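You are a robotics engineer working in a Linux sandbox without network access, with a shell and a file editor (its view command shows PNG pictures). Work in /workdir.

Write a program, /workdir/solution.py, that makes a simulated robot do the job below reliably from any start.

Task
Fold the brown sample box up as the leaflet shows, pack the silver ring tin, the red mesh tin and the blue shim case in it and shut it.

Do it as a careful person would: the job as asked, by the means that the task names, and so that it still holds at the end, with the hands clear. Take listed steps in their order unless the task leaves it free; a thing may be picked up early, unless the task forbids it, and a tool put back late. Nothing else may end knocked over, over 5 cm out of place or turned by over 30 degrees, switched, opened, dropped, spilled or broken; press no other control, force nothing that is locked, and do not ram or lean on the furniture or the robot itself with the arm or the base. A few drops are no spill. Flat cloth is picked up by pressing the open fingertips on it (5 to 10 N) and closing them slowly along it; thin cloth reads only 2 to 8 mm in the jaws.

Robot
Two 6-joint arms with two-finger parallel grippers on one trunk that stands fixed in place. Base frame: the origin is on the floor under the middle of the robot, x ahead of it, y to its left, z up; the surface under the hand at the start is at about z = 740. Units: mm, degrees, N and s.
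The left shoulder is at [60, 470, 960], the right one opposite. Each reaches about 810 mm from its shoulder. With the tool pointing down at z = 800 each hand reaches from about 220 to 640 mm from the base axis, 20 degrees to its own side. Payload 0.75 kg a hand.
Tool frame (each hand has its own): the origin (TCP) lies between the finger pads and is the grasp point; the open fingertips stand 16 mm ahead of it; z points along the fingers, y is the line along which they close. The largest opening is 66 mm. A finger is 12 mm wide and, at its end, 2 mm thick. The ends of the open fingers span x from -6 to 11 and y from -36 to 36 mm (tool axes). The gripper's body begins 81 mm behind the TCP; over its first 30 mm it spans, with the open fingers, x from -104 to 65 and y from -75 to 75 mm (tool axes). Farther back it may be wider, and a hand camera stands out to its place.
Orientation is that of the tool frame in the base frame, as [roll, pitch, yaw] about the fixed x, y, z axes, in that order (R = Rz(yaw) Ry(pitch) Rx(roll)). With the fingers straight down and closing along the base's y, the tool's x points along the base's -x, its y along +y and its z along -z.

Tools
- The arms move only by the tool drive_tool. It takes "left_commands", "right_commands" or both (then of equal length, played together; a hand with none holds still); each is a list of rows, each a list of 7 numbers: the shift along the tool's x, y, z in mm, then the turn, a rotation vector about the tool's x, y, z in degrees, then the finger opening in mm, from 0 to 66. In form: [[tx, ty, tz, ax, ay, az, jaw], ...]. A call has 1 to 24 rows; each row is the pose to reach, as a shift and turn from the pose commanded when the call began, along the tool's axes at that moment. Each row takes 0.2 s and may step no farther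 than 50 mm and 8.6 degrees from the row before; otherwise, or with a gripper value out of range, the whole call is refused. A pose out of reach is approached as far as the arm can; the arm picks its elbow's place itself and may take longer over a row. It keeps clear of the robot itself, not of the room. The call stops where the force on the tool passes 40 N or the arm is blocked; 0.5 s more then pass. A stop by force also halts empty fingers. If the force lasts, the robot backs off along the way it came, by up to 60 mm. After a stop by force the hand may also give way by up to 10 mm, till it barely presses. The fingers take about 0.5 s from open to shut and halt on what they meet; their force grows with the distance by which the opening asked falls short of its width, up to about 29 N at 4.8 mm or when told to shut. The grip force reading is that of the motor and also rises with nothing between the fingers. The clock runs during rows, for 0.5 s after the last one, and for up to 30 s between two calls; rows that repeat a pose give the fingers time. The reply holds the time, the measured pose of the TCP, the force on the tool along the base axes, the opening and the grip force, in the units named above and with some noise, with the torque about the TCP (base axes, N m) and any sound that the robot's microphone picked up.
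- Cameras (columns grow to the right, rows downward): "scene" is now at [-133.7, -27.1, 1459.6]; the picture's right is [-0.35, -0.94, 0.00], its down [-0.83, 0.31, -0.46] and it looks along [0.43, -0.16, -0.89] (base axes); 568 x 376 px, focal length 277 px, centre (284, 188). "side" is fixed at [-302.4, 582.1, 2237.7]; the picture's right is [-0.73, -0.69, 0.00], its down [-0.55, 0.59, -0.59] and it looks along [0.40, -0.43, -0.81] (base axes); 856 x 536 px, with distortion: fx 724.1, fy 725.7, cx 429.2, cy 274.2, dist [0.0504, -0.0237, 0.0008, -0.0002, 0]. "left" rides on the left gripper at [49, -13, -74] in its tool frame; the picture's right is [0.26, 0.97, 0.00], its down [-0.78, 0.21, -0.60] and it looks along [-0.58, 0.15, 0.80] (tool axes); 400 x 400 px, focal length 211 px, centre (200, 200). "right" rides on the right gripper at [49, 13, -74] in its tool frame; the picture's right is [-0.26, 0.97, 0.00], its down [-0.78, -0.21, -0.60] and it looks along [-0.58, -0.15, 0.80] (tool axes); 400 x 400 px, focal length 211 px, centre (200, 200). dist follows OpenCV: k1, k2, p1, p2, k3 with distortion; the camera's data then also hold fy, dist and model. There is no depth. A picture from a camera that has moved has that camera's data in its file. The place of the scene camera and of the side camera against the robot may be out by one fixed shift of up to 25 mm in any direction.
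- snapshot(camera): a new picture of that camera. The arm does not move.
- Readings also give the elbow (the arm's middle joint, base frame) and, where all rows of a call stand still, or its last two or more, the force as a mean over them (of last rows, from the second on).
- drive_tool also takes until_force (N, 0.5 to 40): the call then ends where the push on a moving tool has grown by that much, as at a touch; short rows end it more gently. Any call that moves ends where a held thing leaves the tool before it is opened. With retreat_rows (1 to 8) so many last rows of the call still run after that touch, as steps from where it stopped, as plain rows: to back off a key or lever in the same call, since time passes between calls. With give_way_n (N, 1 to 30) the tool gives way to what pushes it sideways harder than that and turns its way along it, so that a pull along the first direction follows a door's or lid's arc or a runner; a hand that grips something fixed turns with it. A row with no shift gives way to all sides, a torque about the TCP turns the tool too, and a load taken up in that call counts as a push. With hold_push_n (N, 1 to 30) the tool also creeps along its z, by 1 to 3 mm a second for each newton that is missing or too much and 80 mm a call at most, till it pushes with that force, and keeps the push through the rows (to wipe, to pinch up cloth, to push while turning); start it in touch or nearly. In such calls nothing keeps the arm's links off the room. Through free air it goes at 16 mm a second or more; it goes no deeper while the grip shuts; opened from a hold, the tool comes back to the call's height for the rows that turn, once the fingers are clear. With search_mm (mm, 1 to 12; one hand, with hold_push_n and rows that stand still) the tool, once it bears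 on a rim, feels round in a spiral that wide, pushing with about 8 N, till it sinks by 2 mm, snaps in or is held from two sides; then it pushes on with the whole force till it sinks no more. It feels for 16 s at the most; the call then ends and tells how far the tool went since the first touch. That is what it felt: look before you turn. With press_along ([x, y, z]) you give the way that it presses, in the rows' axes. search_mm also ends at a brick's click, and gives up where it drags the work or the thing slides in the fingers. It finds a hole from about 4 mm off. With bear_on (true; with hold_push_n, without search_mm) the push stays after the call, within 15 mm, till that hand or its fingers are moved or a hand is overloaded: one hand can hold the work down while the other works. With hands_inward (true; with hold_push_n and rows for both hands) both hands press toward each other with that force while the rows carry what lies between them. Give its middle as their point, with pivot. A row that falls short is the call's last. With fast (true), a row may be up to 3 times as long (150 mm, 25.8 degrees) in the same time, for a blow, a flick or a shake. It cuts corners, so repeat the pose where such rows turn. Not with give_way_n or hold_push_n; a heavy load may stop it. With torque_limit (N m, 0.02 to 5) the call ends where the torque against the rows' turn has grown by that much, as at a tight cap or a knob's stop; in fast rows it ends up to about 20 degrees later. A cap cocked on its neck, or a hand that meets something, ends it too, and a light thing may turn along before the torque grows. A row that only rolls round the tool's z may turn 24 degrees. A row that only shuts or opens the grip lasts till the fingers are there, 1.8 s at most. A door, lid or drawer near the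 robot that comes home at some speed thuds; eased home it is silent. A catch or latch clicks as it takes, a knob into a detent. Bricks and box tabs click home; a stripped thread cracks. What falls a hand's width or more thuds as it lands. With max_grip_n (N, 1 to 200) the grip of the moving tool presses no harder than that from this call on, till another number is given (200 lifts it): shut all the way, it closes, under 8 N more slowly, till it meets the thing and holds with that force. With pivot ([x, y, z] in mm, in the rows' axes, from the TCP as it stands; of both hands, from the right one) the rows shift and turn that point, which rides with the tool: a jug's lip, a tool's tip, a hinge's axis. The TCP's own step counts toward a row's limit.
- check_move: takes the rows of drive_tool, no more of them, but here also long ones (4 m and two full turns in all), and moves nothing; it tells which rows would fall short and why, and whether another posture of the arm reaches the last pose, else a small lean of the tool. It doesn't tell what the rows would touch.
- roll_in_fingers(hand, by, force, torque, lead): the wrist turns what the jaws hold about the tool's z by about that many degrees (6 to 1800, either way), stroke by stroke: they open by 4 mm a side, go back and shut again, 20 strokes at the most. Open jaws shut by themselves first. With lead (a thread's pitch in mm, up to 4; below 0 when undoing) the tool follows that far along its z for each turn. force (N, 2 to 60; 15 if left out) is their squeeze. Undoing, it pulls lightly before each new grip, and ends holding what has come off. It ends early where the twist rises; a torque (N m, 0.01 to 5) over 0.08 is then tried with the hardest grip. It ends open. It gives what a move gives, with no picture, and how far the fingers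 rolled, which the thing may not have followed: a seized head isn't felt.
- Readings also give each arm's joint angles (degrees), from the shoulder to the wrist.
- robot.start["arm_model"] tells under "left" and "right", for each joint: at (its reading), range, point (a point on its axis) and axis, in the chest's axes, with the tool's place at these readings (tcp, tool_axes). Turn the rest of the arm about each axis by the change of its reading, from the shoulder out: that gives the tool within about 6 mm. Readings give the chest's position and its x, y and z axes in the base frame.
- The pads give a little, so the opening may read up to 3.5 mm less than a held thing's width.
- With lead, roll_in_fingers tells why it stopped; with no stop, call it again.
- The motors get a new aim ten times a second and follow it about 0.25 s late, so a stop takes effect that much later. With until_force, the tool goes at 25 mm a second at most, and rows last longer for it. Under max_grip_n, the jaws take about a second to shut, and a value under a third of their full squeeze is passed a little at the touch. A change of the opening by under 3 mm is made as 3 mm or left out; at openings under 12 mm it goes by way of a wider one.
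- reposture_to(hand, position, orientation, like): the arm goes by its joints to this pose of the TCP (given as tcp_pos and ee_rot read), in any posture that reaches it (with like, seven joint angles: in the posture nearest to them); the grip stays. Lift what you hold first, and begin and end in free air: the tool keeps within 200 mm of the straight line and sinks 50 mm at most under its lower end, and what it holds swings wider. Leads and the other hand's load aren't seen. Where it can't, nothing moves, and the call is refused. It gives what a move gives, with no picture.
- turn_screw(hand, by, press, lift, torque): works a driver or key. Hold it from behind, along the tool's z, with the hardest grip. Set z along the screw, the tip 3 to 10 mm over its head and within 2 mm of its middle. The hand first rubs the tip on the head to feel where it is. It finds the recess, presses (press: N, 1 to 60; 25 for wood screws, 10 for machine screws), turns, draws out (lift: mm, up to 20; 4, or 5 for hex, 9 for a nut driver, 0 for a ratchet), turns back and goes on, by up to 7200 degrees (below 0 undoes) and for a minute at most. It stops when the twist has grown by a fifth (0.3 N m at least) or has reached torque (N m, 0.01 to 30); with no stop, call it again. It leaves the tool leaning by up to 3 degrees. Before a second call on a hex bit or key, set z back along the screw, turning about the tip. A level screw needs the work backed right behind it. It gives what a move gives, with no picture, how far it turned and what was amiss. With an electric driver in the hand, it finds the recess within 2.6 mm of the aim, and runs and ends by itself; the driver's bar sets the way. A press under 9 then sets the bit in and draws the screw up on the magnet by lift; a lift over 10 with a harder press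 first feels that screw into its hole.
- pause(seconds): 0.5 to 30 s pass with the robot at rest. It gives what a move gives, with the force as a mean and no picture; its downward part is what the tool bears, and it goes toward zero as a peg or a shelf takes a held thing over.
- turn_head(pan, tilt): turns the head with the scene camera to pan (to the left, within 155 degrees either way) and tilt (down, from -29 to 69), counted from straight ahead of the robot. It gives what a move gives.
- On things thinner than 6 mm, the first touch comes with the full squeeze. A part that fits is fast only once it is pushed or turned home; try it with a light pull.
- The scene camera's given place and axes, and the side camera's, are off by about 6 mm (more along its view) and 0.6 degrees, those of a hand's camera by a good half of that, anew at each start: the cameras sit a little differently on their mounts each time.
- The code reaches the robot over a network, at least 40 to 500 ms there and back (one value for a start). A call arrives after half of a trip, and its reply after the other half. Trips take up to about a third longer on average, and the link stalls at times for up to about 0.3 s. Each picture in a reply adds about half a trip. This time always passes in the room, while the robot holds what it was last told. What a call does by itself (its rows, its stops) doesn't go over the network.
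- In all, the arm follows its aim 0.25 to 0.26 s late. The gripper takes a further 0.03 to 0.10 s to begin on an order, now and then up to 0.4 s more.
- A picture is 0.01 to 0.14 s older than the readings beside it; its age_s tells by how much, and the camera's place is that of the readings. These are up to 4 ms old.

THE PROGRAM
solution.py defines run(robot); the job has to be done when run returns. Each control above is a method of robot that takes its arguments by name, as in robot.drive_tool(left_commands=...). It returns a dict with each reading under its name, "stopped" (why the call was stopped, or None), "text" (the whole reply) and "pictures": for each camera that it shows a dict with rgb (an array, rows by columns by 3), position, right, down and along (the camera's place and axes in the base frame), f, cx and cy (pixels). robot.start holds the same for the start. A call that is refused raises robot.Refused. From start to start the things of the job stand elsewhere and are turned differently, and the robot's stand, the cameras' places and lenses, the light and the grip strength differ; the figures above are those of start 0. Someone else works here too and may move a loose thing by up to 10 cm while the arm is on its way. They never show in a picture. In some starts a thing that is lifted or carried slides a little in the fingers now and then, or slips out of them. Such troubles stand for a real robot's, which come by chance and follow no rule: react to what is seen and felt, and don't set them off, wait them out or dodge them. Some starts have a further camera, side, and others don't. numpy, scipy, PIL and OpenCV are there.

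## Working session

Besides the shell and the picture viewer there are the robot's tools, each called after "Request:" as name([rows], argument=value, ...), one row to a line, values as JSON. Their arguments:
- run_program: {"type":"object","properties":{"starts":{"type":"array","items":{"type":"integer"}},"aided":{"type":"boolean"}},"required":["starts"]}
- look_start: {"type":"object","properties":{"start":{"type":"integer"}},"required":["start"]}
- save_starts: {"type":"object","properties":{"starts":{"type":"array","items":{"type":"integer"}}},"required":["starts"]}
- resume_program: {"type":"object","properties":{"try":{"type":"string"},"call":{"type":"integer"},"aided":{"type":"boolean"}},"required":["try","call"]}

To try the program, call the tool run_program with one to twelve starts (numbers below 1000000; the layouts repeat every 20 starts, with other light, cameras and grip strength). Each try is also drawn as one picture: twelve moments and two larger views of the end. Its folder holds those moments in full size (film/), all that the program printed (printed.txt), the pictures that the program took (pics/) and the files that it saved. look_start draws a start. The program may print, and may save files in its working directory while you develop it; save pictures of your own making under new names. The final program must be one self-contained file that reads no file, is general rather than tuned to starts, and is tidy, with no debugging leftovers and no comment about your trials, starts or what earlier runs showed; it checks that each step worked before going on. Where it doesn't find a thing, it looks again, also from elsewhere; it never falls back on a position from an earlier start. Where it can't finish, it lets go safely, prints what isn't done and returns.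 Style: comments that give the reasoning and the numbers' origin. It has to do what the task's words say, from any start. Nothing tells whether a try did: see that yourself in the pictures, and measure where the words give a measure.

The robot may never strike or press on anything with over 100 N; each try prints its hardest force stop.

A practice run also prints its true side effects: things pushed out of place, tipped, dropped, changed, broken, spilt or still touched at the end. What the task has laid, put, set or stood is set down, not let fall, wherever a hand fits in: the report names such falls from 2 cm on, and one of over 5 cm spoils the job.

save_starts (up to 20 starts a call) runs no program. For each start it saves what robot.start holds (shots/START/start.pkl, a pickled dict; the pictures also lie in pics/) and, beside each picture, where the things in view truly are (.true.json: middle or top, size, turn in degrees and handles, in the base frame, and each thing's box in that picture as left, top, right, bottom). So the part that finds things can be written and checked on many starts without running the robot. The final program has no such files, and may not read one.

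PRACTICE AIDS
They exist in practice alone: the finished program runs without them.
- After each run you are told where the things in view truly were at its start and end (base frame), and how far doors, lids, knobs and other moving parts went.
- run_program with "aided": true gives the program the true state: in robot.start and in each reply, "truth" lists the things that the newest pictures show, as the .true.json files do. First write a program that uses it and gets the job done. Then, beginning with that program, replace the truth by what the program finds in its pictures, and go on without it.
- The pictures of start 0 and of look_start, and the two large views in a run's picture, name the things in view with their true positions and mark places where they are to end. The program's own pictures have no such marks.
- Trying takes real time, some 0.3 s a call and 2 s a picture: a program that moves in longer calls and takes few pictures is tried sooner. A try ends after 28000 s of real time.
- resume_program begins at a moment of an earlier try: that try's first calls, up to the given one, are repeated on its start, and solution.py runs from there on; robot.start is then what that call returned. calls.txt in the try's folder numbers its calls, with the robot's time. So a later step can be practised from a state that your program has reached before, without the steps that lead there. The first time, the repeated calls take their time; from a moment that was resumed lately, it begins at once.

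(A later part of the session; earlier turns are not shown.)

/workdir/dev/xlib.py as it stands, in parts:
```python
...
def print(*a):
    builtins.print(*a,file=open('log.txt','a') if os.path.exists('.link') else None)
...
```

```bash
cd /workdir && cat src/60_job.py src/62_items.py src/64_hold.py src/66_fold.py
```

```text
# ---------------------------------------------------------------- the job

CRUISE = TABLE + 130        # TCP height that clears the box's walls and the items
FOLDING_PLACE = vec(415, -40, 0)
SETTING_TIME = 9


class Job:
    def __init__(self, robot):
        self.rig = Rig(robot)
        self.left, self.right = self.rig.arms
        self.box = None
        self.ring = Item("silver ring tin", "blue", 54, 54, (15, 20))
        self.mesh = Item("red mesh tin", "red", 46, 46, (20, 23))
        self.case = Item("blue shim case", "blue", 40, 60, ((15.5, 25), (19.5, 29.5)))
        self.items = self.ring, self.mesh, self.case

    # ---- getting about

    def other(self, arm):
        return self.left if arm is self.right else self.right

    @staticmethod
    def home(arm):
        """Beside the work, out of the other hand's and the head camera's way."""
        return Pose(vec(290, 250, 930), tool(-45)) if arm.side > 0 else Pose(vec(265, -340, 930), tool(30))

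    def travel(self, arm, pose, height=CRUISE, step=25.0):
        """Up, across and down to a pose."""
        rig = self.rig
        path = rig.line(arm, [arm.aim.at_height(height)], 25) if arm.aim.p[2] < height else []
        over = pose.at_height(max(height, pose.p[2]))
        start = path[-1] if path else arm.aim
        across = arm.swing(start, over)
        if not all(clear_of_room(arm, p, 8) for p in across[:-1]):
            # The way cuts the leaflet's corner: go round by the middle of the bench.
            middle = across[len(across) // 2]
            middle = Pose(vec(330, -170, middle.p[2]), middle.axes, middle.jaw)
            across = arm.swing(start, middle) + arm.swing(middle, over)
        path += rig.line(arm, across, 40, start) + arm.between(over, pose, step)
        rig.play({arm: path + [pose]})

    def go_home(self, arm):
        self.travel(arm, self.home(arm))

    @staticmethod
    def viewpoint(arm, target, axes, distance):
        """Pose from which the target shows in the half of the picture that the fingers leave free."""
        camera = arm.camera(Pose(np.zeros(3), axes))
        return Pose(target - camera.position - distance * unit(camera.axes @ vec(0, -0.4, 1)), axes)

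    # ---- finding the blank and calibrating on it

    def get_ready(self):
        for arm in self.rig.arms:
            self.rig.pin(arm, arm.aim.but(10 * Z))
            self.travel(arm, self.home(arm))
        self.rig.take(self.rig.robot.turn_head(pan=-8, tilt=56))

    def spot_blank(self):
        place, match = search_blank(self.rig.overview(), Box(350, -120, 0), 220, np.arange(-75, 76, 3))
        if match < 0.5:
            raise Trouble("the flat box is not to be seen")
        return place

    def calibration_views(self, arm):
        """Varied views of the blank, the first from high up, that the arm can take."""
        s, middle = arm.side, self.box.point(45, 0)
        toward = heading(arm.shoulder - middle)
        views = []
        for yaw, lean, u, distance in ((90, 10, 45, 310), (60, 30, 100, 230), (10, 25, 20, 230), (120, 20, 0, 220),
                                       (35, 0, -20, 250), (90, 35, -40, 180), (80, 15, 130, 200), (-15, 10, 0, 210)):
            for more in (0, 8, 16, 24):
                pose = self.viewpoint(arm, self.box.point(u, 30 * s), tool(-s * yaw, lean + more, toward), distance)
                if arm.spare(pose) > 4 and clear_of_room(arm, pose, 25):
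                    views.append(pose)
                    break
        return views

    def calibrate(self):
        rig = self.rig
        first = self.spot_blank()
        self.box, views = Box(*first), []
        for arm in (self.right, self.left):
            poses = self.calibration_views(arm)
            self.travel(arm, poses[0])
            shots = [(rig.picture(arm), arm.opening)]
            rig.move(arm, *[poses[0].but(jaw=34)] * 3)
            arm.mount = fit_mount(arm, shots + [(rig.picture(arm), arm.opening)])
            for pose in poses:
                self.travel(arm, pose, height=0)
                picture = rig.picture(arm)
                place, reaches = self.box.place, (12, 7, 4, 3)
                if sum(view[0] is arm for view in views) < 2:
                    place, _ = search_blank(picture, self.box, 75, self.box.yaw + np.arange(-15, 16, 3))
                    reaches = (20,) + reaches
                camera, covariance, agreeing = fit_camera(picture, picture.camera, self.box.but(place), reaches)
                if agreeing > 60:
                    views.append((arm, arm.read, place, camera, covariance))
                    self.box.place, misfit = fit_offsets(rig.arms, views, first)
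                note("view", arm.name, agreeing, camera.position - picture.camera.position, self.box.place)
            self.go_home(arm)
            note(arm.name, arm.offset, arm.mount, misfit)

    # ---- finding, lifting and setting down the items

    def nearer_arm(self, point):
        return self.left if point[1] > -60 else self.right

    def good_view(self, arm, target, distance):
        """A pose, as upright as the reach allows, that shows the target."""
        toward = heading(arm.shoulder - target)
        for more in (0, 40, 80):
            for lean in (0, 10, 20, 30, 40):
                for yaw in (80, 55, 30):
                    pose = self.viewpoint(arm, target, tool(-arm.side * yaw, lean, toward), distance + more)
                    if arm.spare(pose) > 4 and clear_of_room(arm, pose, 15):
                        return pose
        raise Trouble(f"the {arm.name} hand cannot look at {np.round(target[:2])}")

    def look_from(self, arm, target, distance):
        self.travel(arm, self.good_view(arm, target, distance))
        return self.rig.picture(arm)

    def survey(self, wanted):
        """Look over the bench from one place after another until the wanted items are found."""
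        missing = set(wanted)
        for item in wanted:
            item.place = None
        stops = [(self.left, 350, 80), (self.right, 300, -340), (self.left, 500, 60), (self.left, 270, 130),
                 (self.left, 330, -40), (self.right, 400, -230), (self.right, 240, -440), (self.right, 290, -150)]
        if missing == {self.mesh}:
            stops.sort(key=lambda stop: stop[0] is self.left)
        for arm, x, y in stops:
            picture = self.look_from(arm, vec(x, y, TABLE), 260)
            for item in list(missing):
                place, score = item.search(picture, (420, -150), (260, 400))
                note("survey", item.name, place, score)
                if score > SEEN:
                    item.place, item.floor = place, TABLE
                    missing.remove(item)
            self.go_home(arm)
            if not missing:
                return
        raise Trouble("not found: " + ", ".join(item.name for item in missing))

    def obstacles(self, but=None):
        return np.vstack([vec(0, 0, 0)[None], self.box.points(raised=True)]
                         + [item.points() for item in self.items if item is not but and item.place is not None])

    @staticmethod
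    def grasp_pose(item, place, floor, yaw, lean, jaw):
        """The fingers straddle the item with their lowest corners 4 mm over its foot."""
        axes = tool(yaw, lean, yaw)
        pose = tip_at(vec(*place[:2], floor + 4 + 5 * abs(sin(lean))), axes, jaw)
        return pose.but(level(yaw) * -5 * sin(lean))

    def grasps(self, arm, item, place, floor, lean, jaw):
        """(cost, yaw) of the ways to hold the item there that are in reach and keep clear."""
        obstacles, ways = cKDTree(self.obstacles(but=item)), []
        for yaw in range(-180, 180, 15) if item.round else (place[2] - 90, place[2] + 90):
            pose = self.grasp_pose(item, place, floor, yaw, lean, jaw)
            spare = min(arm.spare(pose), arm.spare(pose.but(55 * Z)))
            if spare > 2 and clear_of_room(arm, pose, 10):
                room = obstacles.query(hand_points(pose))[0].min()
                if room > 3:
                    roll = arm.reading_for(pose)[5]
                    ways.append((3 * max(0, 14 - room) + max(0, 12 - spare) + abs(roll) / 15, yaw, roll))
        return ways

    def plan_carry(self, arm, item, goal, floor):
        """Lean, yaw for taking and yaw for setting down; None if there is no way."""
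        plans = [(abs(lean) / 2 + take[0] + put[0], lean, take[1], put[1])
                 for lean in range(-40, 21, 10)
                 for takes, puts in [(self.grasps(arm, item, item.place, item.floor, lean, min(item.width + 16, OPEN)),
                                      self.grasps(arm, item, goal, floor, lean, item.width + 7))]
                 for take in takes for put in puts if abs(take[2] - put[2]) < 120]
        return min(plans)[1:] if plans else None

    def take(self, arm, item, goal, floor):
        """Grip the item; gives the lean and the yaw with which to set it down, or None if
        it was not where it had been seen."""
        rig = self.rig
        for _ in range(4):
            plan = self.plan_carry(arm, item, goal, floor)
            if plan is None:
                self.draw_near(arm, item)
            else:
                lean, yaw, put_yaw = plan
                pose = self.grasp_pose(item, item.place, item.floor, yaw, lean, OPEN)
                self.travel(arm, pose.but(48 * Z))
            # The last look comes from just above, as someone may have moved it meanwhile.
            place, score = item.search(rig.picture(arm), item.place[:2], (45, 45), item.floor)
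            note("hover", item.name, plan, place - item.place, score)
            if score < SEEN:
                return None
            still = np.hypot(*(place - item.place)[:2]) < 12 and abs(wrap(place[2] - item.place[2], 180)) < 10
            if plan and still:
                yaw, item.place = yaw + wrap(place[2] - item.place[2], 180), place
                break
            item.place = place
        else:
            return None
        pose = self.grasp_pose(item, item.place, item.floor, yaw, lean, min(item.width + 16, OPEN))
        rig.move(arm, pose.but(22 * Z), pose.but(20 * Z), step=10)
        rig.settle(arm, 1.2)
        rig.move(arm, pose, pose, step=6)
        show(arm, "at grasp")
        if arm.true_pose().p[2] > pose.p[2] + 6:
            return None
        rig.move(arm, *[pose.but(jaw=0)] * 2, max_grip_n=20)
        show(arm, "gripped")
        return (lean, put_yaw) if abs(arm.opening - item.width) < 5 else None

    def holds(self, arm, item):
        return abs(arm.opening - item.width) < 6

    def carry(self, arm, item, goal, floor, lean, yaw):
        """Carry the gripped item as low as the way allows and set it down."""
        rig, start = self.rig, arm.aim
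        end = self.grasp_pose(item, goal, floor, yaw, lean, 0)
        obstacles = cKDTree(self.obstacles(but=item))
        load = (item.points() - start.p) @ start.axes
        for lift in (12, 28, 56, 75):
            height = start.p[2] - item.floor + TABLE + lift
            way = arm.between(start.at_height(height), end.at_height(height), 20)
            if all(obstacles.query(np.vstack([hand_points(p.but(jaw=item.width)), p.p + load @ p.axes.T]))[0].min() > 7
                   for p in way):
                break
        rig.move(arm, start.at_height(height), step=10)
        rig.play({arm: way + way[-1:]})
        rig.settle(arm, 1.0)
        show(arm, "over goal", lift)
        rig.move(arm, end.but(4 * Z), end.but(force=-2 * Z), step=6)
        show(arm, "down")
        item.place, item.floor = vec(*goal), floor
        loose = end.but(jaw=item.width + 7)
        rig.move(arm, end.but(force=-1 * Z), end, loose, loose, loose, step=6)
        rig.move(arm, loose.but(18 * Z), loose.but(55 * Z), step=8)

    def shift_item(self, item, goal, floor, tolerance):
        """Bring an item to a place, and see that it is there."""
        rig = self.rig
        for _ in range(6):
            arm = self.nearer_arm(item.place)
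            try:
                grip = self.take(arm, item, goal, floor)
                if grip:
                    self.carry(arm, item, goal, floor, *grip)
            except Stopped as stop:
                note("stopped", stop)
            self.travel(arm, arm.aim.but(jaw=OPEN).at_height(max(arm.aim.p[2], TABLE + 85)), height=TABLE + 85)
            place, score = item.search(rig.picture(arm), item.place[:2], (60, 60), item.floor)
            note("after", item.name, place - goal, score)
            if score > SEEN:
                item.place = place
                if np.hypot(*(place - goal)[:2]) < tolerance:
                    return
            else:
                self.go_home(arm)
                self.survey([item])
        raise Trouble(f"the {item.name} could not be set in its place")

    def draw_near(self, arm, item):
        """Slide an item that is out of reach toward the shoulder, under a fingertip."""
        toward = heading(arm.shoulder - item.centre())
        top = vec(*item.place[:2], item.floor + THICK)
        pose = self.pressing_pose(arm, top, (20, 30, 40, 48))
        self.press(arm, pose, 5)
        self.rig.move(arm, arm.aim.but(70 * level(toward), force=2.5 * level(toward) - 5 * Z), step=8)
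        self.lift_off(arm)
        item.place[:2] += 70 * level(toward)[:2]
        self.travel(arm, self.good_view(arm, item.centre(), 170))

    def clear_bench(self, station):
        """Set aside the items that lie where the box or the hands round it have to go."""
        for item, spots in ((self.ring, ((255, 150), (345, 155))), (self.case, ((345, 150), (255, 150))),
                            (self.mesh, ((290, -370), (270, -440)))):
            swept = np.vstack([self.box.but(self.box.place + (station - self.box.place) * f).points()
                               for f in np.linspace(0.2, 1, 5)])
            x, y = item.place[:2]
            if gap(swept, item.points()) > 25 and (x < 285 or y < -270):
                continue
            others = self.obstacles(but=item)
            free = [spot for spot in spots if gap(others, item.points(vec(*spot, 0))) > 16]
            if not free:
                raise Trouble(f"there is no room to set the {item.name} aside")
            self.shift_item(item, vec(*free[0], 0), TABLE, 15)
        for arm in self.rig.arms:
            self.go_home(arm)

    # ---- holding the box down, sliding it and looking at it

    def pressing_poses(self, arm, points, leans):
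        """Ways to stand shut fingers on the first point that also reach the others. The hand
        leans toward its own shoulder, which gives reach and leaves room for the other hand."""
        toward, obstacles = heading(arm.shoulder - points[0]), self.obstacles()
        for lean in leans:
            for yaw in (-90, -135, 180, 135, 90):
                axes = tool(toward + yaw * arm.side, lean, toward)
                poses = [tip_at(p + 2 * sin(lean) * Z, axes, 0) for p in points]
                if all(arm.spare(p) > 4 and arm.spare(p.but(60 * Z)) > 0 and clear_of_room(arm, p, 12) for p in poses):
                    if gap(obstacles, hand_points(poses[0])[hand_points(poses[0])[:, 2] > points[0][2] + 6]) > 5:
                        yield poses[0]

    def pressing_pose(self, arm, point, leans):
        for pose in self.pressing_poses(arm, [point], leans):
            return pose
        raise Trouble(f"the {arm.name} hand cannot reach {np.round(point[:2])}")

    def press(self, arm, pose, newtons, brace=NO_FORCE):
        self.travel(arm, pose.but(10 * Z))
        self.rig.move(arm, pose, pose.but(force=-0.7 * newtons * Z), pose.but(force=brace - newtons * Z), step=4)

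    def lift_off(self, *arms):
        self.rig.play({arm: self.rig.line(arm, [arm.aim.but(force=NO_FORCE), arm.aim.but(6 * Z, force=NO_FORCE)], 3)
                       + self.rig.line(arm, [arm.aim.but(60 * Z, force=NO_FORCE)], 20, arm.aim.but(6 * Z, force=NO_FORCE))
                       for arm in arms})

    def hold(self, arm, u, v, newtons=18, brace=NO_FORCE):
        """Pin the box to the bench. The bench's friction takes only about a third of that
        force, so the hand braces against half of the push that is to come."""
        self.press(arm, self.pressing_pose(arm, self.box.point(u, v, CARD), (25, 32, 40)), newtons, brace)

    def locate(self, picture):
        """Update the box's place from a picture; a wider search follows if it was moved."""
        box, share, count = fit_place(picture, self.box)
        if share < 0.6 or count < 30:
            place, _ = search_blank(picture, self.box, 130, self.box.yaw + np.arange(-45, 46, 3))
            box, share, count = max((box, share, count), fit_place(picture, self.box.but(place)), key=lambda f: f[2])
        note("locate", box.place - self.box.place, box.place, share, count, ang())
        if share < 0.5 or count < 30:
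            return False
        self.box = self.box.but(box.place)
        return True

    def find_box(self, arm, u=30.0, v=0.0, distance=250):
        for du, more in ((0, 0), (50, 50), (-60, 30)):
            if self.locate(self.look_from(arm, self.box.point(u + du, v), distance + more)):
                return
        raise Trouble("the box is not to be seen")

    def slide_grips(self, goal, left_spots, right_spots):
        """Two places far apart on the flat card that the hands reach before and after the slide."""
        stages = [self.box.but(place) for place in np.linspace(self.box.place, goal, 4)]
        left, right = ([(spot, pose) for spot in spots for pose in self.pressing_poses(
            arm, [box.point(*spot, CARD) for box in stages], (15, 25, 35))]
            for arm, spots in ((self.left, left_spots), (self.right, right_spots)))
        for right_spot, right_pose in right:
            for left_spot, left_pose in left:
                if gap(hand_points(left_pose), hand_points(right_pose)) > 45:
                    return (left_spot, right_spot), (left_pose, right_pose)
        raise Trouble("the hands cannot reach the box to slide it")

    def slide(self, goal, left_spots, right_spots):
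        """Slide the box under two fingertips, which grip the card better than the bench does."""
        for _ in range(4):
            way = goal - self.box.place
            if np.hypot(*way[:2]) < 12 and abs(way[2]) < 4:
                return
            spots, poses = self.slide_grips(goal, left_spots, right_spots)
            for arm in self.rig.arms:
                self.go_home(arm)
            for arm, pose in zip(self.rig.arms, poses):
                self.press(arm, pose, 5)
            shifts = [[self.box.but(self.box.place + way * f).point(*spot) - self.box.point(*spot)
                       for f in np.linspace(0, 1, 20)] for spot in spots]
            # The lead of 2 N is about what the bench's friction takes.
            self.rig.play({arm: [pose.but(d, force=2 * min(k / 2, 1) * unit(shift[-1]) - 5 * Z)
                                 for k, d in enumerate(shift)]
                           for arm, pose, shift in zip(self.rig.arms, poses, shifts)})
            show(self.left, "slid"), show(self.right, "slid")
            self.lift_off(*self.rig.arms)
            self.box = self.box.but(goal)
            self.go_home(self.left)
            self.find_box(self.right)
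        raise Trouble("the box could not be slid into reach")

    def to_first_station(self):
        self.slide(FOLDING_PLACE, ((-45, 70), (-20, 112), (30, 70), (45, 112)),
                   ((150, -55), (130, -70), (90, -110), (30, -112), (-40, -112)))

    # ---- folding

    def edge_finger(self, name, lean, sideways=0.0):
        """Tool axes for working on a panel with a level hinge, and which finger is the
        outer, lower one. `lean` tips the hand outward, `sideways` along the hinge."""
        arm = self.worker
        outward = heading(self.box.but(**{name: 0}).way(name))
        options = []
        for yaw in (outward - 90, outward + 90):
            axes = turn(level(outward), sideways) @ tool(yaw, lean, outward)
            roll = arm.reading_for(tip_at(self.box.on(name, 30), axes))[5]
            options.append((abs(roll), axes, int(np.sign(axes[:, 1] @ level(outward)))))
        return min(options, key=lambda option: option[0])[1:]

    def kink(self, arm, name, along, axes, finger, jaw, radius=None):
        """Start a fold on flat card. No fingertip fits under it, so one is stood on the
        bench, pressed against the cut edge and lifted: friction takes the edge up."""
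        rig, flat = self.rig, self.box.but(**{name: 0})
        width = PANELS[name].width if name != "inner" else 40.3
        radius = radius or width
        outward = flat.way(name)
        edge = flat.on(name, width, along, -CARD / 2)
        beside = tip_at(edge + 4 * outward, axes, jaw, finger)
        self.travel(arm, beside.but(9 * Z), height=min(TABLE + 100, arm.aim.p[2]))
        rig.settle(arm)
        rig.move(arm, beside.but(-1 * Z), step=3)
        bench = arm.true_pose().tip(finger)[2]
        note("bench", bench - TABLE, flat.local(arm.true_pose().tip(finger)))
        pivot = edge - radius * outward + (bench - TABLE) * Z
        path = [tip_at(pivot + radius * outward, axes, jaw, finger, -newtons * (outward + 0.3 * Z))
                for newtons in (1, 2, 3.5, 5, 6, 6, 6)]
        rig.play({arm: path})
        note("at edge", flat.local(arm.true_pose().tip(finger)))
        rig.play({arm: [tip_at(pivot + radius * (cos(a) * outward + sin(a) * Z), axes, jaw, finger,
                               -6 * (cos(a / 2) * outward + max(sin(a / 2), 0.3 - a / 15) * Z))
                        for a in (1, 2, 3.5, 5, 8, 12, 16, 20, 25, 30, 35, 40, 42)]})
        show(arm, "kinked")
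        rig.pause(2.5)
        rig.move(arm, arm.aim.but(force=NO_FORCE), tip_at(edge + 14 * outward + 32 * Z, axes, jaw, finger), step=6)
        show(arm, "let go")

    def behind(self, name, angle, along, axes, finger, jaw, overlap=12.0, newtons=0.0):
        """Pose in which the outer finger bears on the panel at this angle, `overlap` short
        of its edge: with its face on the edge at first, later with its tip on the card."""
        box = self.box.but(**{name: angle})
        outward = self.box.but(**{name: 0}).way(name)
        slope = 85 - np.degrees(np.arcsin(-axes[:, 2] @ outward))
        steep = self.box.but(**{name: max(angle, slope)})
        point = box.on(name, PANELS[name].width, along, -CARD / 2) - overlap * steep.way(name)
        point[2] = max(point[2], TABLE + 4 + 5 * abs(axes[2, 0]))
        return tip_at(point, axes, jaw, finger, newtons * box.normal(name))

    def fold_over(self, arm, name, along, axes, finger, jaw, angle):
        """Take a started fold on to an angle, and hold it there while the crease sets."""
        rig, start = self.rig, self.box.angles[name]
        first = self.behind(name, start, along, axes, finger, jaw)
        outward = self.box.but(**{name: 0}).way(name)
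        self.travel(arm, first.but(14 * outward + 2 * Z), height=TABLE + 30, step=8)
        angles = np.linspace(start, angle, 2 + int((angle - start) / 7))
        path = [self.behind(name, a, along, axes, finger, jaw, newtons=2.4 * (a - start) / (angle - start)) for a in angles]
        rig.play({arm: rig.line(arm, [first], 5) + path + path[-1:]})
        show(arm, "folded", angle)
        rig.pause(SETTING_TIME)
        show(arm, "held")
        back = [self.behind(name, a, along, axes, finger, jaw) for a in np.arange(angle, 0.5 * angle - 5, -10)]
        rig.play({arm: back + rig.line(arm, [back[-1].but(10 * outward + 30 * Z)], 12, back[-1])})
        show(arm, "released")

    def gauge(self, picture, names):
        true = truth_angles()
        self.box = self.box.but(**{name: true[name] for name in names})

    def measure(self, arm, names, u, v, distance=190):
        """Look at the box and update its place and the angles of these panels."""
        picture = self.look_from(arm, self.box.point(u, v, 20), distance)
        self.gauge(picture, names)
        self.locate(picture)

    def raise_side(self, arm):
        name, s = f"{arm.name} side", arm.side
        self.worker = arm
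        axes, finger = self.edge_finger(name, 30)
        self.measure(arm, [name], 0, 110 * s)
        for _ in range(4):
            self.kink(arm, name, -15, axes, finger, 28)
            self.gauge(self.rig.picture(arm), [name])
            if self.box.angles[name] > 10:
                break
        else:
            raise Trouble(f"the {name} did not come up")
        self.fold_over(arm, name, -15, axes, finger, 28, 138)
        self.measure(arm, [name, f"{arm.name} front ear", f"{arm.name} back ear"], 0, 90 * s)

    def against_ear(self, name, angle, axes, newtons=0.0):
        """Shut fingers as a peg against the outside of an ear at this angle."""
        box = self.box.but(**{name: angle})
        normal, contact = box.normal(name), box.on(name, 33, 0, -CARD / 2)
        pose = tip_at(contact, axes, 0, force=newtons * normal)
        points = finger_points(pose)
        low = points[points[:, 2] < box.on(name, 33, 19 * np.sign(PANELS[name].hinge[1]))[2]]
        touching = low[((low - contact) @ normal).argmax()]
        shift = contact - touching
        return pose.but(shift - shift[2] * Z)

    def fold_ear(self, arm, name, angle):
        rig, start = self.rig, self.box.angles[name]
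        toward = heading(arm.shoulder - self.box.on(name, 0))
        angles = np.linspace(start - 22, angle, 2 + int((angle - start + 22) / 9))
        for lean in (10, 16, 22, 28):
            axes = tool(toward - 90 * arm.side, lean, toward)
            path = [self.against_ear(name, a, axes, 0.7 * max(a - start, 0) / (angle - start)) for a in angles]
            if min(map(arm.spare, path)) > 5:
                break
        self.travel(arm, path[0], height=TABLE + 85, step=12)
        rig.play({arm: path + path[-1:]})
        show(arm, "ear folded", lean, angle)
        rig.pause(SETTING_TIME)
        back = [self.against_ear(name, a, axes) for a in np.arange(angle, 0.5 * angle, -12)]
        rig.play({arm: back + rig.line(arm, [back[-1].but(40 * Z)], 12, back[-1])})
        show(arm, "ear released")

    def let_go(self, holder):
        self.go_home(self.other(holder))
        self.lift_off(holder)
        self.go_home(holder)

    def sides(self):
        for arm in (self.right, self.left):
            holder = self.other(arm)
            self.hold(holder, 0, -25 * arm.side, brace=3 * level(self.box.yaw + 90 * arm.side))
            self.raise_side(arm)
            self.let_go(holder)

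    def ears(self):
        for end, u in (("front", -66), ("back", 66)):
            for arm in (self.left, self.right):
                holder, name = self.other(arm), f"{arm.name} {end} ear"
                self.hold(holder, -1.4 * u, -35 * arm.side, 10)
                self.measure(arm, [name, f"{arm.name} side"], u, 80 * arm.side)
                self.fold_ear(arm, name, 138)
                self.measure(arm, [name, f"{arm.name} side"], u, 80 * arm.side)
                self.let_go(holder)
```

```bash
cd /workdir && cat dev/harness.py dev/util.py dev/dry.py dev/t7.py solution.py build.sh lg.sh; ls runs
```

```text
"""dev harness: logs calls, saves pictures with beliefs and truth, checkpoints"""
import sys,os,pickle,time,traceback,builtins
sys.path.insert(0,'/workdir/dev')
import numpy as np, sol
from sol import *
np.set_printoptions(precision=1,suppress=True,linewidth=220)
NAMES={'left side':'left side','right side':'right side','left front ear':'left front ear','right front ear':'right front ear','left back ear':'left back ear','right back ear':'right back ear','front wall':'front','wall top':'top','inner wall':'inner','back wall':'back','lid':'lid','left lid wing':'left wing','right lid wing':'right wing','tuck flap':'flap','lid flap':'flap','flap':'flap'}
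S={}
def note(*a):
    a=[round(float(x),2) if isinstance(x,(float,np.floating)) else x for x in a]
    builtins.print(f"[{S['P'].n}]" if 'P' in S else '',*a,file=open('log.txt','a'))
sol.note=note
class Proxy:
    def __init__(s,robot,n=0,T=None):
        s.r=robot;s.n=n;s.start=robot.start;s.Refused=robot.Refused;s.T=T or {};s.age={};s.eat(robot.start);s.last=robot.start;s.tag=''
    def eat(s,r):
        for t in r.get('truth',[]) or []: k=t['name'].replace('brown sample box ','');k=NAMES.get(k,k);s.T[k]=t;s.age[k]=s.n
    def __getattr__(s,name):
        f=getattr(s.r,name)
        def call(**kw):
            r=f(**kw);s.n+=1;s.eat(r)
            if name=='snapshot':
                j=S['job'];c=kw['camera'];arm={'left':j.left,'right':j.right}.get(c)
                pickle.dump(dict(cam=c,shot=r['pictures'][c],camera=arm and arm.camera(),read=arm and arm.read,opening=arm and arm.opening,hands=[a.true_pose() for a in j.rig.arms],box=j.box,T=s.T,age=s.age,n=s.n,tag=sys._getframe(2).f_code.co_name+'<'+sys._getframe(3).f_code.co_name),open(f'snap{s.n:04d}.pkl','wb'))
            else:
                if 'left_tcp_pos' in r: s.last=r
                extra=[l[:150] for l in r.get('text','').split('\n') if l and not l.startswith(('time_s','left_','right_','chest','head pan','left joints','right joints','truth','stops so'))]
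                if extra and name!='check_move': note('  !!',name,extra)
                j=S.get('job')
                if j: pickle.dump((s.n,name,[(a.joints,a.going,a.trim,a.commanded,a.aim) for a in j.rig.arms],{k:v for k,v in r.items() if k not in('text','pictures','truth')},s.T),open('calls.pkl','ab'))
            return r
        return call
def truth_angles(): return {k:t['now'] for k,t in S['P'].T.items() if 'now' in t}
def ang():
    P=S['P'];b=P.T.get('brown sample box')
    if not b: return ''
    short=lambda n:''.join(w[0] for w in n.split()) if ' ' in n else n
    return f"T{[int(c) for c in b['centre']]} {b['yaw']+90:.0f} t{b['tilt']} "+' '.join(f"{short(k)}={t['now']:.0f}"+('' if P.age.get(k)==P.n else '?') for k,t in sorted(P.T.items()) if 'now' in t and abs(t['now'])>1.5)
def show(arm,*tag):
    j=S['job'];R=turn(Z,j.box.yaw);p=arm.true_pose()
    note(*tag,arm.name[0],'tip',j.box.local(p.tip()),'err',(p.tip()-arm.aim.but(jaw=arm.opening).tip())@R,'F',vec(*j.rig.reply[arm.name+'_wrist_force'])@R,'jaw',arm.opening,ang())
sol.show=show;sol.ang=ang;sol.truth_angles=truth_angles;sol.S=S
def save(name):
    j=S['job'];P=S['P'];r=j.rig.robot;j.rig.robot=None
    pickle.dump((j,P.n,P.T),open(f'state_{name}.pkl','wb'));j.rig.robot=r;note('=== saved',name,'call',P.n,'t',P.last['time_s'],ang())
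def play(robot,stages,state=None):
    if state:
        j,n,T=pickle.load(open(state,'rb'));P=S['P']=Proxy(robot,n,T);j.rig.robot=P
    else:
        P=S['P']=Proxy(robot);j=Job(P)
    S['job']=j
    try:
        for st in stages:
            if callable(st): st(j);save(st.__name__)
            else: eval('j.'+st+('' if '(' in st else '()'),{**vars(sol),'j':j});save(''.join(c for c in st if c.isalnum() or c=='_'))
    except Exception: note(traceback.format_exc()[-900:]);note(ang())
import sys;sys.path.insert(0,'/workdir/dev')
from sol import *
import sol,pickle,glob,json,time
np.set_printoptions(precision=2,suppress=True,linewidth=200)
def calls(run):
    f=open(f'{run}/calls.pkl','rb');o=[]
    while True:
        try: o.append(pickle.load(f))
        except EOFError: return o
def snaps(run,tag=''):
    for f in sorted(glob.glob(f'{run}/snap*.pkl')):
        r=pickle.load(open(f,'rb'));r['file']=f
        if tag in r['tag']: yield r
def campic(shot): return Picture(shot['rgb'],Camera(vec(*shot['position']),np.stack([shot["right"], shot["down"], shot["along"]], 1),(shot['f'],shot['cx'],shot['cy'])))
def pic(r): return Picture(r['shot']['rgb'],r['camera']) if r['camera'] else campic(r['shot'])
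def state(run,name): return pickle.load(open(f'{run}/state_{name}.pkl','rb'))[0]
def sheet(ims,cols,path='/workdir/pics/m1.png'):
    ims=[np.uint8(np.clip(np.nan_to_num(i),0,255)) for i in ims];ims=[i if i.ndim==3 else np.dstack([i]*3) for i in ims]
    h=max(i.shape[0] for i in ims);w=max(i.shape[1] for i in ims);ims=[np.pad(i,((0,h-i.shape[0]),(0,w-i.shape[1]),(0,0))) for i in ims]
    ims+=[ims[0]*0]*(-len(ims)%cols);cv2.imwrite(path,np.vstack([np.hstack(ims[i:i+cols]) for i in range(0,len(ims),cols)])[...,::-1])
"""dry run with ideal kinematics: reach and clearances"""
from util import *
import harness
sol.note=lambda *a:None;sol.show=lambda *a:None;sol.ang=lambda:''
LOG={}
def where():
    f=sys._getframe(2);n=[]
    while f:
        if f.f_code.co_filename.endswith('sol.py') and f.f_code.co_name not in('move','play','<dictcomp>'): n.append(f.f_code.co_name+(':'+f.f_locals['name'] if isinstance(f.f_locals.get('name'),str) and f.f_code.co_name not in('measure',) else ''))
        f=f.f_back
    return '>'.join(n[::-1][1:][:3])
def fore(a):
    L=a.forward(a.inverse(a.aim.p,a.aim.axes))[2];f=np.linspace(L[2][0],L[3][0],14)
    return np.vstack([f+30*d for d in(X,-X,Y,-Y,Z,-Z)])
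def make(j):
    rig=j.rig
    def play(paths,**o):
        w=where();ob=cKDTree(j.obstacles())
        for k in range(max(map(len,paths.values()))):
            for arm,p in paths.items():
                new=p[min(k,len(p)-1)];a,b=arm.commanded;arm.aim=new;c,d=arm.commanded=arm.command_for(new)
                if np.linalg.norm(c-a)>50 or np.linalg.norm(to_rotvec(b.T@d))>8.6: print('STEP',w,np.linalg.norm(c-a),np.linalg.norm(to_rotvec(b.T@d)))
                arm.read=arm.joints;arm.opening=new.jaw
            H=[np.vstack([hand_points(a.aim),fore(a)]) for a in rig.arms];hh=gap(*H)
            for arm in paths:
                body=arm.aim.p+BODY@arm.aim.axes.T
                room=max([m for m in(-20,-10,0,10,20,30) if clear_of_room(arm,arm.aim,m)]+[-99])
                v=vec(arm.spare(arm.aim),hh,ob.query(body)[0].min(),body[:,2].min()-TABLE,room);key=w+' '+arm.name[0]
                LOG[key]=np.minimum(LOG.get(key,v),v)
    rig.play=play;rig.pause=lambda s:None;rig.picture=lambda a:None;j.locate=lambda p:True
def report(all=False):
    print('spare, hand-hand, body-things, body-table, room')
    for k,v in LOG.items():
        if all or v[0]<3 or v[1]<30 or v[2]<18 or v[3]<25 or v[4]<10: print(k.ljust(70),v.round())
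    LOG.clear()
def fresh(run='runs/013_start0'):
    j=state(run,'calibrate');k=Job.__new__(Job);rig=j.rig
    sol.Rig=lambda r:rig;k.__init__(None);k.box=j.box;make(k);return k
from dry import *
j=fresh();j.box=Box(*FOLDING_PLACE)
seq=iter([0,20,82,0,20,82])
def measure(arm,names,u,v,distance=190):
    j.look_from(arm,j.box.point(u,v,20),distance)
    n=names[0]
    if 'side' in n: j.box.angles[n]=next(seq)
    else: j.box.angles[n]=85 if n in seen else 0;seen.add(n)
seen=set();j.measure=measure
j.sides();j.ears();report()
for s in range(20):
    T={t['name']:t for c in('scene','left','right') for t in json.load(open(f'shots/{s}/pics/000_{c}.true.json'))['things']}
    b=T['brown sample box'];j.box=Box(*b['centre'][:2],b['yaw']+90)
    for it in j.items: it.place=vec(*T[it.name]['centre'][:2],T[it.name]['yaw']+90 if not it.round else 0)
    out=[]
    def shift(item,goal,floor,tol): out.append((item.name[:3],goal[:2].tolist(),j.plan_carry(j.nearer_arm(item.place),item,goal,floor)));item.place=goal
    j.shift_item=shift
    try: j.clear_bench(FOLDING_PLACE);j.to_first_station()
    except Trouble as e: out.append(e)
    print(s,str(out).replace('np.float64',''))
report()
import sys; sys.path.insert(0,'/workdir/dev')
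from harness import *
def trial(j,lean,N,mode,T=5.5,along=-15,down=2,angles=((1,2,3.5),(5,7),(9,11),(13,15),(18,21),(24,27),(30,34),(38,42),(46,50))):
    arm=j.right;rig=j.rig;name='right side';axes,finger=j.edge_finger(name,lean)
    flat=j.box;outward=flat.way(name);radius=42.7;edge=flat.on(name,radius,along,-CARD/2);R=turn(Z,flat.yaw)
    jaw=0;pt=vec(TIP_X,-finger*2,TIP);rise=4*sin(lean)
    if mode=='x':
        axes=tool(heading(outward),lean,heading(outward));pt=vec(8.5,0,TIP);rise=10*sin(lean)
    if mode=='open': jaw=40;pt=vec(TIP_X,finger*20,TIP);rise=2*sin(lean)
    def at(p,f=NO_FORCE): return Pose(p-axes@pt,axes,jaw,f)
    def tip(): t=arm.true_pose();return t.p+t.axes@pt
    def sh(*t):
        p=flat.local(tip());a=truth_angles()[name];o,z=-p[1]-91.5,p[2]-1.5
        r=o*cos(a)+z*sin(a)
        note(*t,'a',a,'u %.1f r %.1f h %.1f'%(p[0],r,z*cos(a)-o*sin(a)),vec(*rig.reply['right_wrist_force'])@R,rig.reply['right_grip_force']);return r
    beside=at(edge+4*outward+rise*Z);note('--- lean',lean,'N',N,mode)
    j.travel(arm,beside.but(9*Z),height=TABLE+60)
    rig.settle(arm)
    rig.move(arm,beside.but(-2*Z),step=3);sh('down')
    bench=tip()[2]
    pivot=edge-radius*outward+(bench-TABLE)*Z
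    rig.play({arm:[at(pivot+radius*outward,-f*N*outward-down*Z) for f in(.2,.4,.6,.8,1,1,1)]});sh('push')
    def P(a):
        r=cos(a)*outward+sin(a)*Z;t=cos(a)*Z-sin(a)*outward
        return at(pivot+radius*r,-N*r+min(0.5*a,T)*t)
    for A in angles:
        rig.play({arm:[P(a) for a in A]})
        if sh(A)<34: break
    rig.move(arm, arm.aim.but(force=NO_FORCE), at(edge + 14 * outward + 32 * Z), step=6);sh('off')
def k1(j):
    j.rig.move(j.left,j.left.aim.but(force=4*level(j.box.yaw-90)-24*Z))
    for lean,N,m in((24,8,'shut'),(5,8,'x'),(45,8,'open')):
        trial(j,lean,N,m)
        if truth_angles()['right side']>3: break
def run(robot): play(robot,[k1],'/workdir/runs/018_start0/state_held.pkl')
#!/bin/sh
cd /workdir; cat src/[0-9]*.py > dev/sol.py
#!/bin/sh
cut -c1-${1:-200} $(ls -d /workdir/runs/* | tail -1)/log.txt
002_start0
003_start14
004_start14
005_start14
006_start0
007_start13
008_start0
009_start0
010_start0
011_start0
012_start0
013_start0
013_start15
013_start6
014_start0
015_start0
016_start0
017_start0
018_start0
019_start0
020_start0
021_start0
```

View /workdir/start0/pics/000_scene.png

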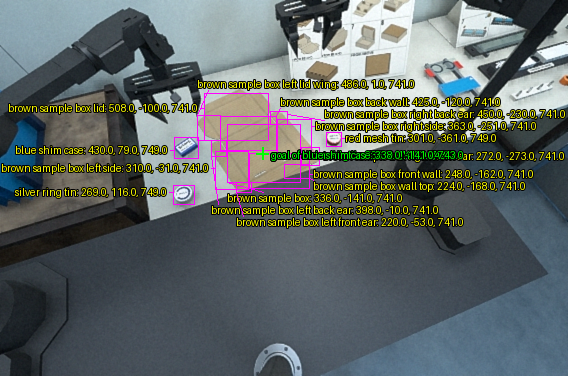

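```bash
cd /workdir && ls pics; ./lg.sh | tail -40; cat start0/pics/000_scene.true.json | head -c 3500; ls runs/018_start0 runs/021_start0
```

```text
m1.png
m2.png
[116] --- lean 24 N 8 shut
[119] down a 0.0 u -16.3 r 47.1 h -0.6 [-2.4 -1.9  4.9] 22.5
[120] push a 0.0 u -16.8 r 41.8 h -0.7 [ -3.3 -10.7   6.4] 22.5
[121] (1, 2, 3.5) a 1.3 u -16.8 r 41.5 h -0.8 [ 3.2 -7.6 -6.5] 22.6
[122] (5, 7) a 0.8 u -18.7 r 34.2 h 6.7 [ 0.5 -1.2 -4.2] 23.0
[123] (9, 11) a 0.8 u -23.0 r 21.4 h 13.9 [-1.1 -0.7 -4. ] 23.0
[124] off a 0.8 u -16.1 r 56.8 h 28.4 [ 6.1  3.3 -5.1] 22.3
[124] --- lean 5 N 8 x
[129] down a 0.8 u -13.7 r 46.4 h -1.4 [-5.2 -4.2  4.2] 22.6
[130] push a 0.7 u -13.0 r 43.0 h -1.0 [ -5.1 -13.7   4.9] 22.4
[131] (1, 2, 3.5) a 0.4 u -13.1 r 35.9 h 3.8 [ 1.9 -0.5 -4.7] 22.6
[132] (5, 7) a 0.4 u -19.8 r 20.2 h 10.9 [-0.2 -0.5 -4.5] 23.0
[133] off a 0.4 u -14.8 r 56.6 h 30.1 [ 5.8  4.4 -4.9] 23.3
[133] --- lean 45 N 8 open
[137] down a 0.4 u -14.9 r 46.9 h -0.9 [-7.3 -4.2  8.4] 0.0
[138] push a 0.2 u -16.3 r 41.6 h -0.4 [-1.5 -8.5  1.1] 2.6
[139] (1, 2, 3.5) a 0.5 u -18.4 r 41.0 h 1.2 [ 2.3 -8.5 -5.7] 4.5
[140] (5, 7) a 5.5 u -18.4 r 41.3 h 1.3 [ 5.8 -9.1 -7.6] 3.4
[141] (9, 11) a 12.2 u -18.5 r 41.2 h 1.7 [ 2.6 -8.8 -7.3] 3.4
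[142] (13, 15) a 13.9 u -18.2 r 41.4 h 1.7 [ 3.7 -8.  -7.7] 3.8
[143] (18, 21) a 18.6 u -18.1 r 41.1 h 1.7 [ 3.4 -8.4 -8.2] 4.0
[144] (24, 27) a 27.3 u -18.4 r 41.4 h 1.8 [ 3.4 -8.7 -7. ] 3.5
[145] (30, 34) a 8.4 u -30.8 r 17.8 h 26.4 [-2.3 -0.7 -5. ] 0.0
[146] off a 8.4 u -14.7 r 60.2 h 21.1 [ 6.2  3.3 -5. ] 0.1
[146] === saved k1 call 146 t 320.4 T[411, -49, 741] 2 t0 rs=8
runs/018_start0:
calls.pkl
calls.txt
film
film.png
log.txt
pics
printed.txt
snap0115.pkl
snap0129.pkl
solution.py
state_held.pkl
state_k1.pkl

runs/021_start0:
calls.pkl
calls.txt
film
film.png
log.txt
pics
printed.txt
solution.py
state_k1.pklcat: start0/pics/000_scene.true.json: No such file or directory
```

```bash
cd /workdir && ls start0/pics shots/0/pics; python3 - <<'E'
import json
d=json.load(open('shots/0/pics/000_scene.true.json'))
for t in d['things']: print({k:v for k,v in t.items() if k!='box'})
print({k:v for k,v in d.items() if k!='things'})
E
ls runs/*/pics | head -80
```

```text
shots/0/pics:
000_left.json
000_left.png
000_left.true.json
000_right.json
000_right.png
000_right.true.json
000_scene.json
000_scene.png
000_scene.true.json
000_side.json
000_side.png
000_side.true.json

start0/pics:
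000_left.json
000_left.png
000_right.json
000_right.png
000_scene.json
000_scene.png
000_side.json
000_side.png
{'name': 'brown sample box', 'centre': [336.0, -141.0, 741.0], 'size': [183.0, 138.0, 3.0], 'yaw': -76.0, 'tilt': 0, 'foot_top_z': [740.0, 743.0]}
{'name': 'silver ring tin', 'centre': [269.0, 116.0, 749.0], 'size': [54.0, 54.0, 18.0], 'yaw': -93.0, 'tilt': 0, 'foot_top_z': [740.0, 758.0]}
{'name': 'brown sample box inside', 'top': [338.0, -141.0, 743.0], 'size': [156.0, 101.0], 'yaw': -76.0}
{'name': 'red mesh tin', 'centre': [301.0, -361.0, 749.0], 'size': [46.0, 46.0, 18.0], 'yaw': -104.0, 'tilt': 0, 'foot_top_z': [740.0, 758.0]}
{'name': 'blue shim case', 'centre': [430.0, 79.0, 749.0], 'size': [60.0, 40.0, 18.0], 'yaw': -66.0, 'tilt': 0, 'foot_top_z': [740.0, 758.0]}
{'name': 'brown sample box left back ear', 'centre': [398.0, -10.0, 741.0], 'handles': [[417.0, -15.0, 741.0]], 'moves': 'turns', 'axis': [0.23, -0.97, 0.0], 'pivot': [374.0, -15.0, 741.0], 'now': 0.0, 'shut_open': [90.0, 0.0]}
{'name': 'brown sample box left side', 'centre': [310.0, -31.0, 741.0], 'moves': 'turns', 'axis': [0.97, 0.23, 0.0], 'pivot': [315.0, -52.0, 741.0], 'now': 0.0, 'shut_open': [90.0, 0.0]}
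{'name': 'brown sample box left lid wing', 'centre': [486.0, 1.0, 741.0], 'handles': [[493.0, 14.0, 741.0]], 'moves': 'turns', 'axis': [0.97, 0.23, 0.0], 'pivot': [487.0, -15.0, 741.0], 'now': 0.0, 'shut_open': [90.0, 0.0]}
{'name': 'brown sample box left front ear', 'centre': [220.0, -53.0, 741.0], 'handles': [[201.0, -66.0, 741.0]], 'moves': 'turns', 'axis': [-0.23, 0.97, 0.0], 'pivot': [246.0, -46.0, 741.0], 'now': -0.0, 'shut_open': [90.0, 0.0]}
{'name': 'brown sample box back wall', 'centre': [425.0, -120.0, 741.0], 'moves': 'turns', 'axis': [0.23, -0.97, 0.0], 'pivot': [403.0, -125.0, 741.0], 'now': -0.0, 'shut_open': [90.0, 0.0]}
{'name': 'brown sample box right side', 'centre': [363.0, -251.0, 741.0], 'moves': 'turns', 'axis': [-0.97, -0.23, 0.0], 'pivot': [358.0, -230.0, 741.0], 'now': 0.0, 'shut_open': [90.0, 0.0]}
{'name': 'brown sample box right back ear', 'centre': [450.0, -230.0, 741.0], 'handles': [[467.0, -222.0, 741.0]], 'moves': 'turns', 'axis': [0.23, -0.97, 0.0], 'pivot': [427.0, -236.0, 741.0], 'now': 0.0, 'shut_open': [90.0, 0.0]}
{'name': 'brown sample box lid', 'centre': [508.0, -100.0, 741.0], 'moves': 'turns', 'axis': [0.23, -0.97, 0.0], 'pivot': [445.0, -115.0, 741.0], 'now': -0.0, 'shut_open': [90.0, 0.0]}
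{'name': 'brown sample box right front ear', 'centre': [272.0, -273.0, 741.0], 'handles': [[251.0, -273.0, 741.0]], 'moves': 'turns', 'axis': [-0.23, 0.97, 0.0], 'pivot': [299.0, -267.0, 741.0], 'now': -0.0, 'shut_open': [90.0, 0.0]}
{'name': 'brown sample box front wall', 'centre': [248.0, -162.0, 741.0], 'moves': 'turns', 'axis': [-0.23, 0.97, 0.0], 'pivot': [269.0, -157.0, 741.0], 'now': -0.0, 'shut_open': [90.0, 0.0]}
{'name': 'brown sample box wall top', 'centre': [224.0, -168.0, 741.0], 'moves': 'turns', 'axis': [-0.23, 0.97, 0.0], 'pivot': [227.0, -167.0, 741.0], 'now': -0.0, 'shut_open': [90.0, 0.0]}
{'time_s': 0.0}
runs/002_start0/pics:
000_left.json
000_left.png
000_right.json
000_right.png
000_scene.json
000_scene.png
000_side.json
000_side.png

runs/003_start14/pics:
000_left.json
000_left.png
000_right.json
000_right.png
000_scene.json
000_scene.png
000_side.json
000_side.png
007_scene.json
007_scene.png
008_side.json
008_side.png

runs/004_start14/pics:
000_left.json
000_left.png
000_right.json
000_right.png
000_scene.json
000_scene.png
000_side.json
000_side.png
002_left.json
002_left.png
004_right.json
004_right.png
007_right.json
007_right.png
009_right.json
009_right.png
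012_right.json
012_right.png
014_right.json
014_right.png
016_right.json
016_right.png
019_right.json
019_right.png
021_right.json
021_right.png
023_right.json
023_right.png
026_right.json
026_right.png
028_right.json
028_right.png
030_right.json
030_right.png
033_right.json
033_right.png
038_left.json
038_left.png
040_left.json
040_left.png
043_left.json
043_left.png
045_left.json
045_left.png
046_scene.json
046_scene.png
047_side.json
047_side.png
049_left.json
049_left.png
050_scene.json
050_scene.png
051_side.json
051_side.png
```

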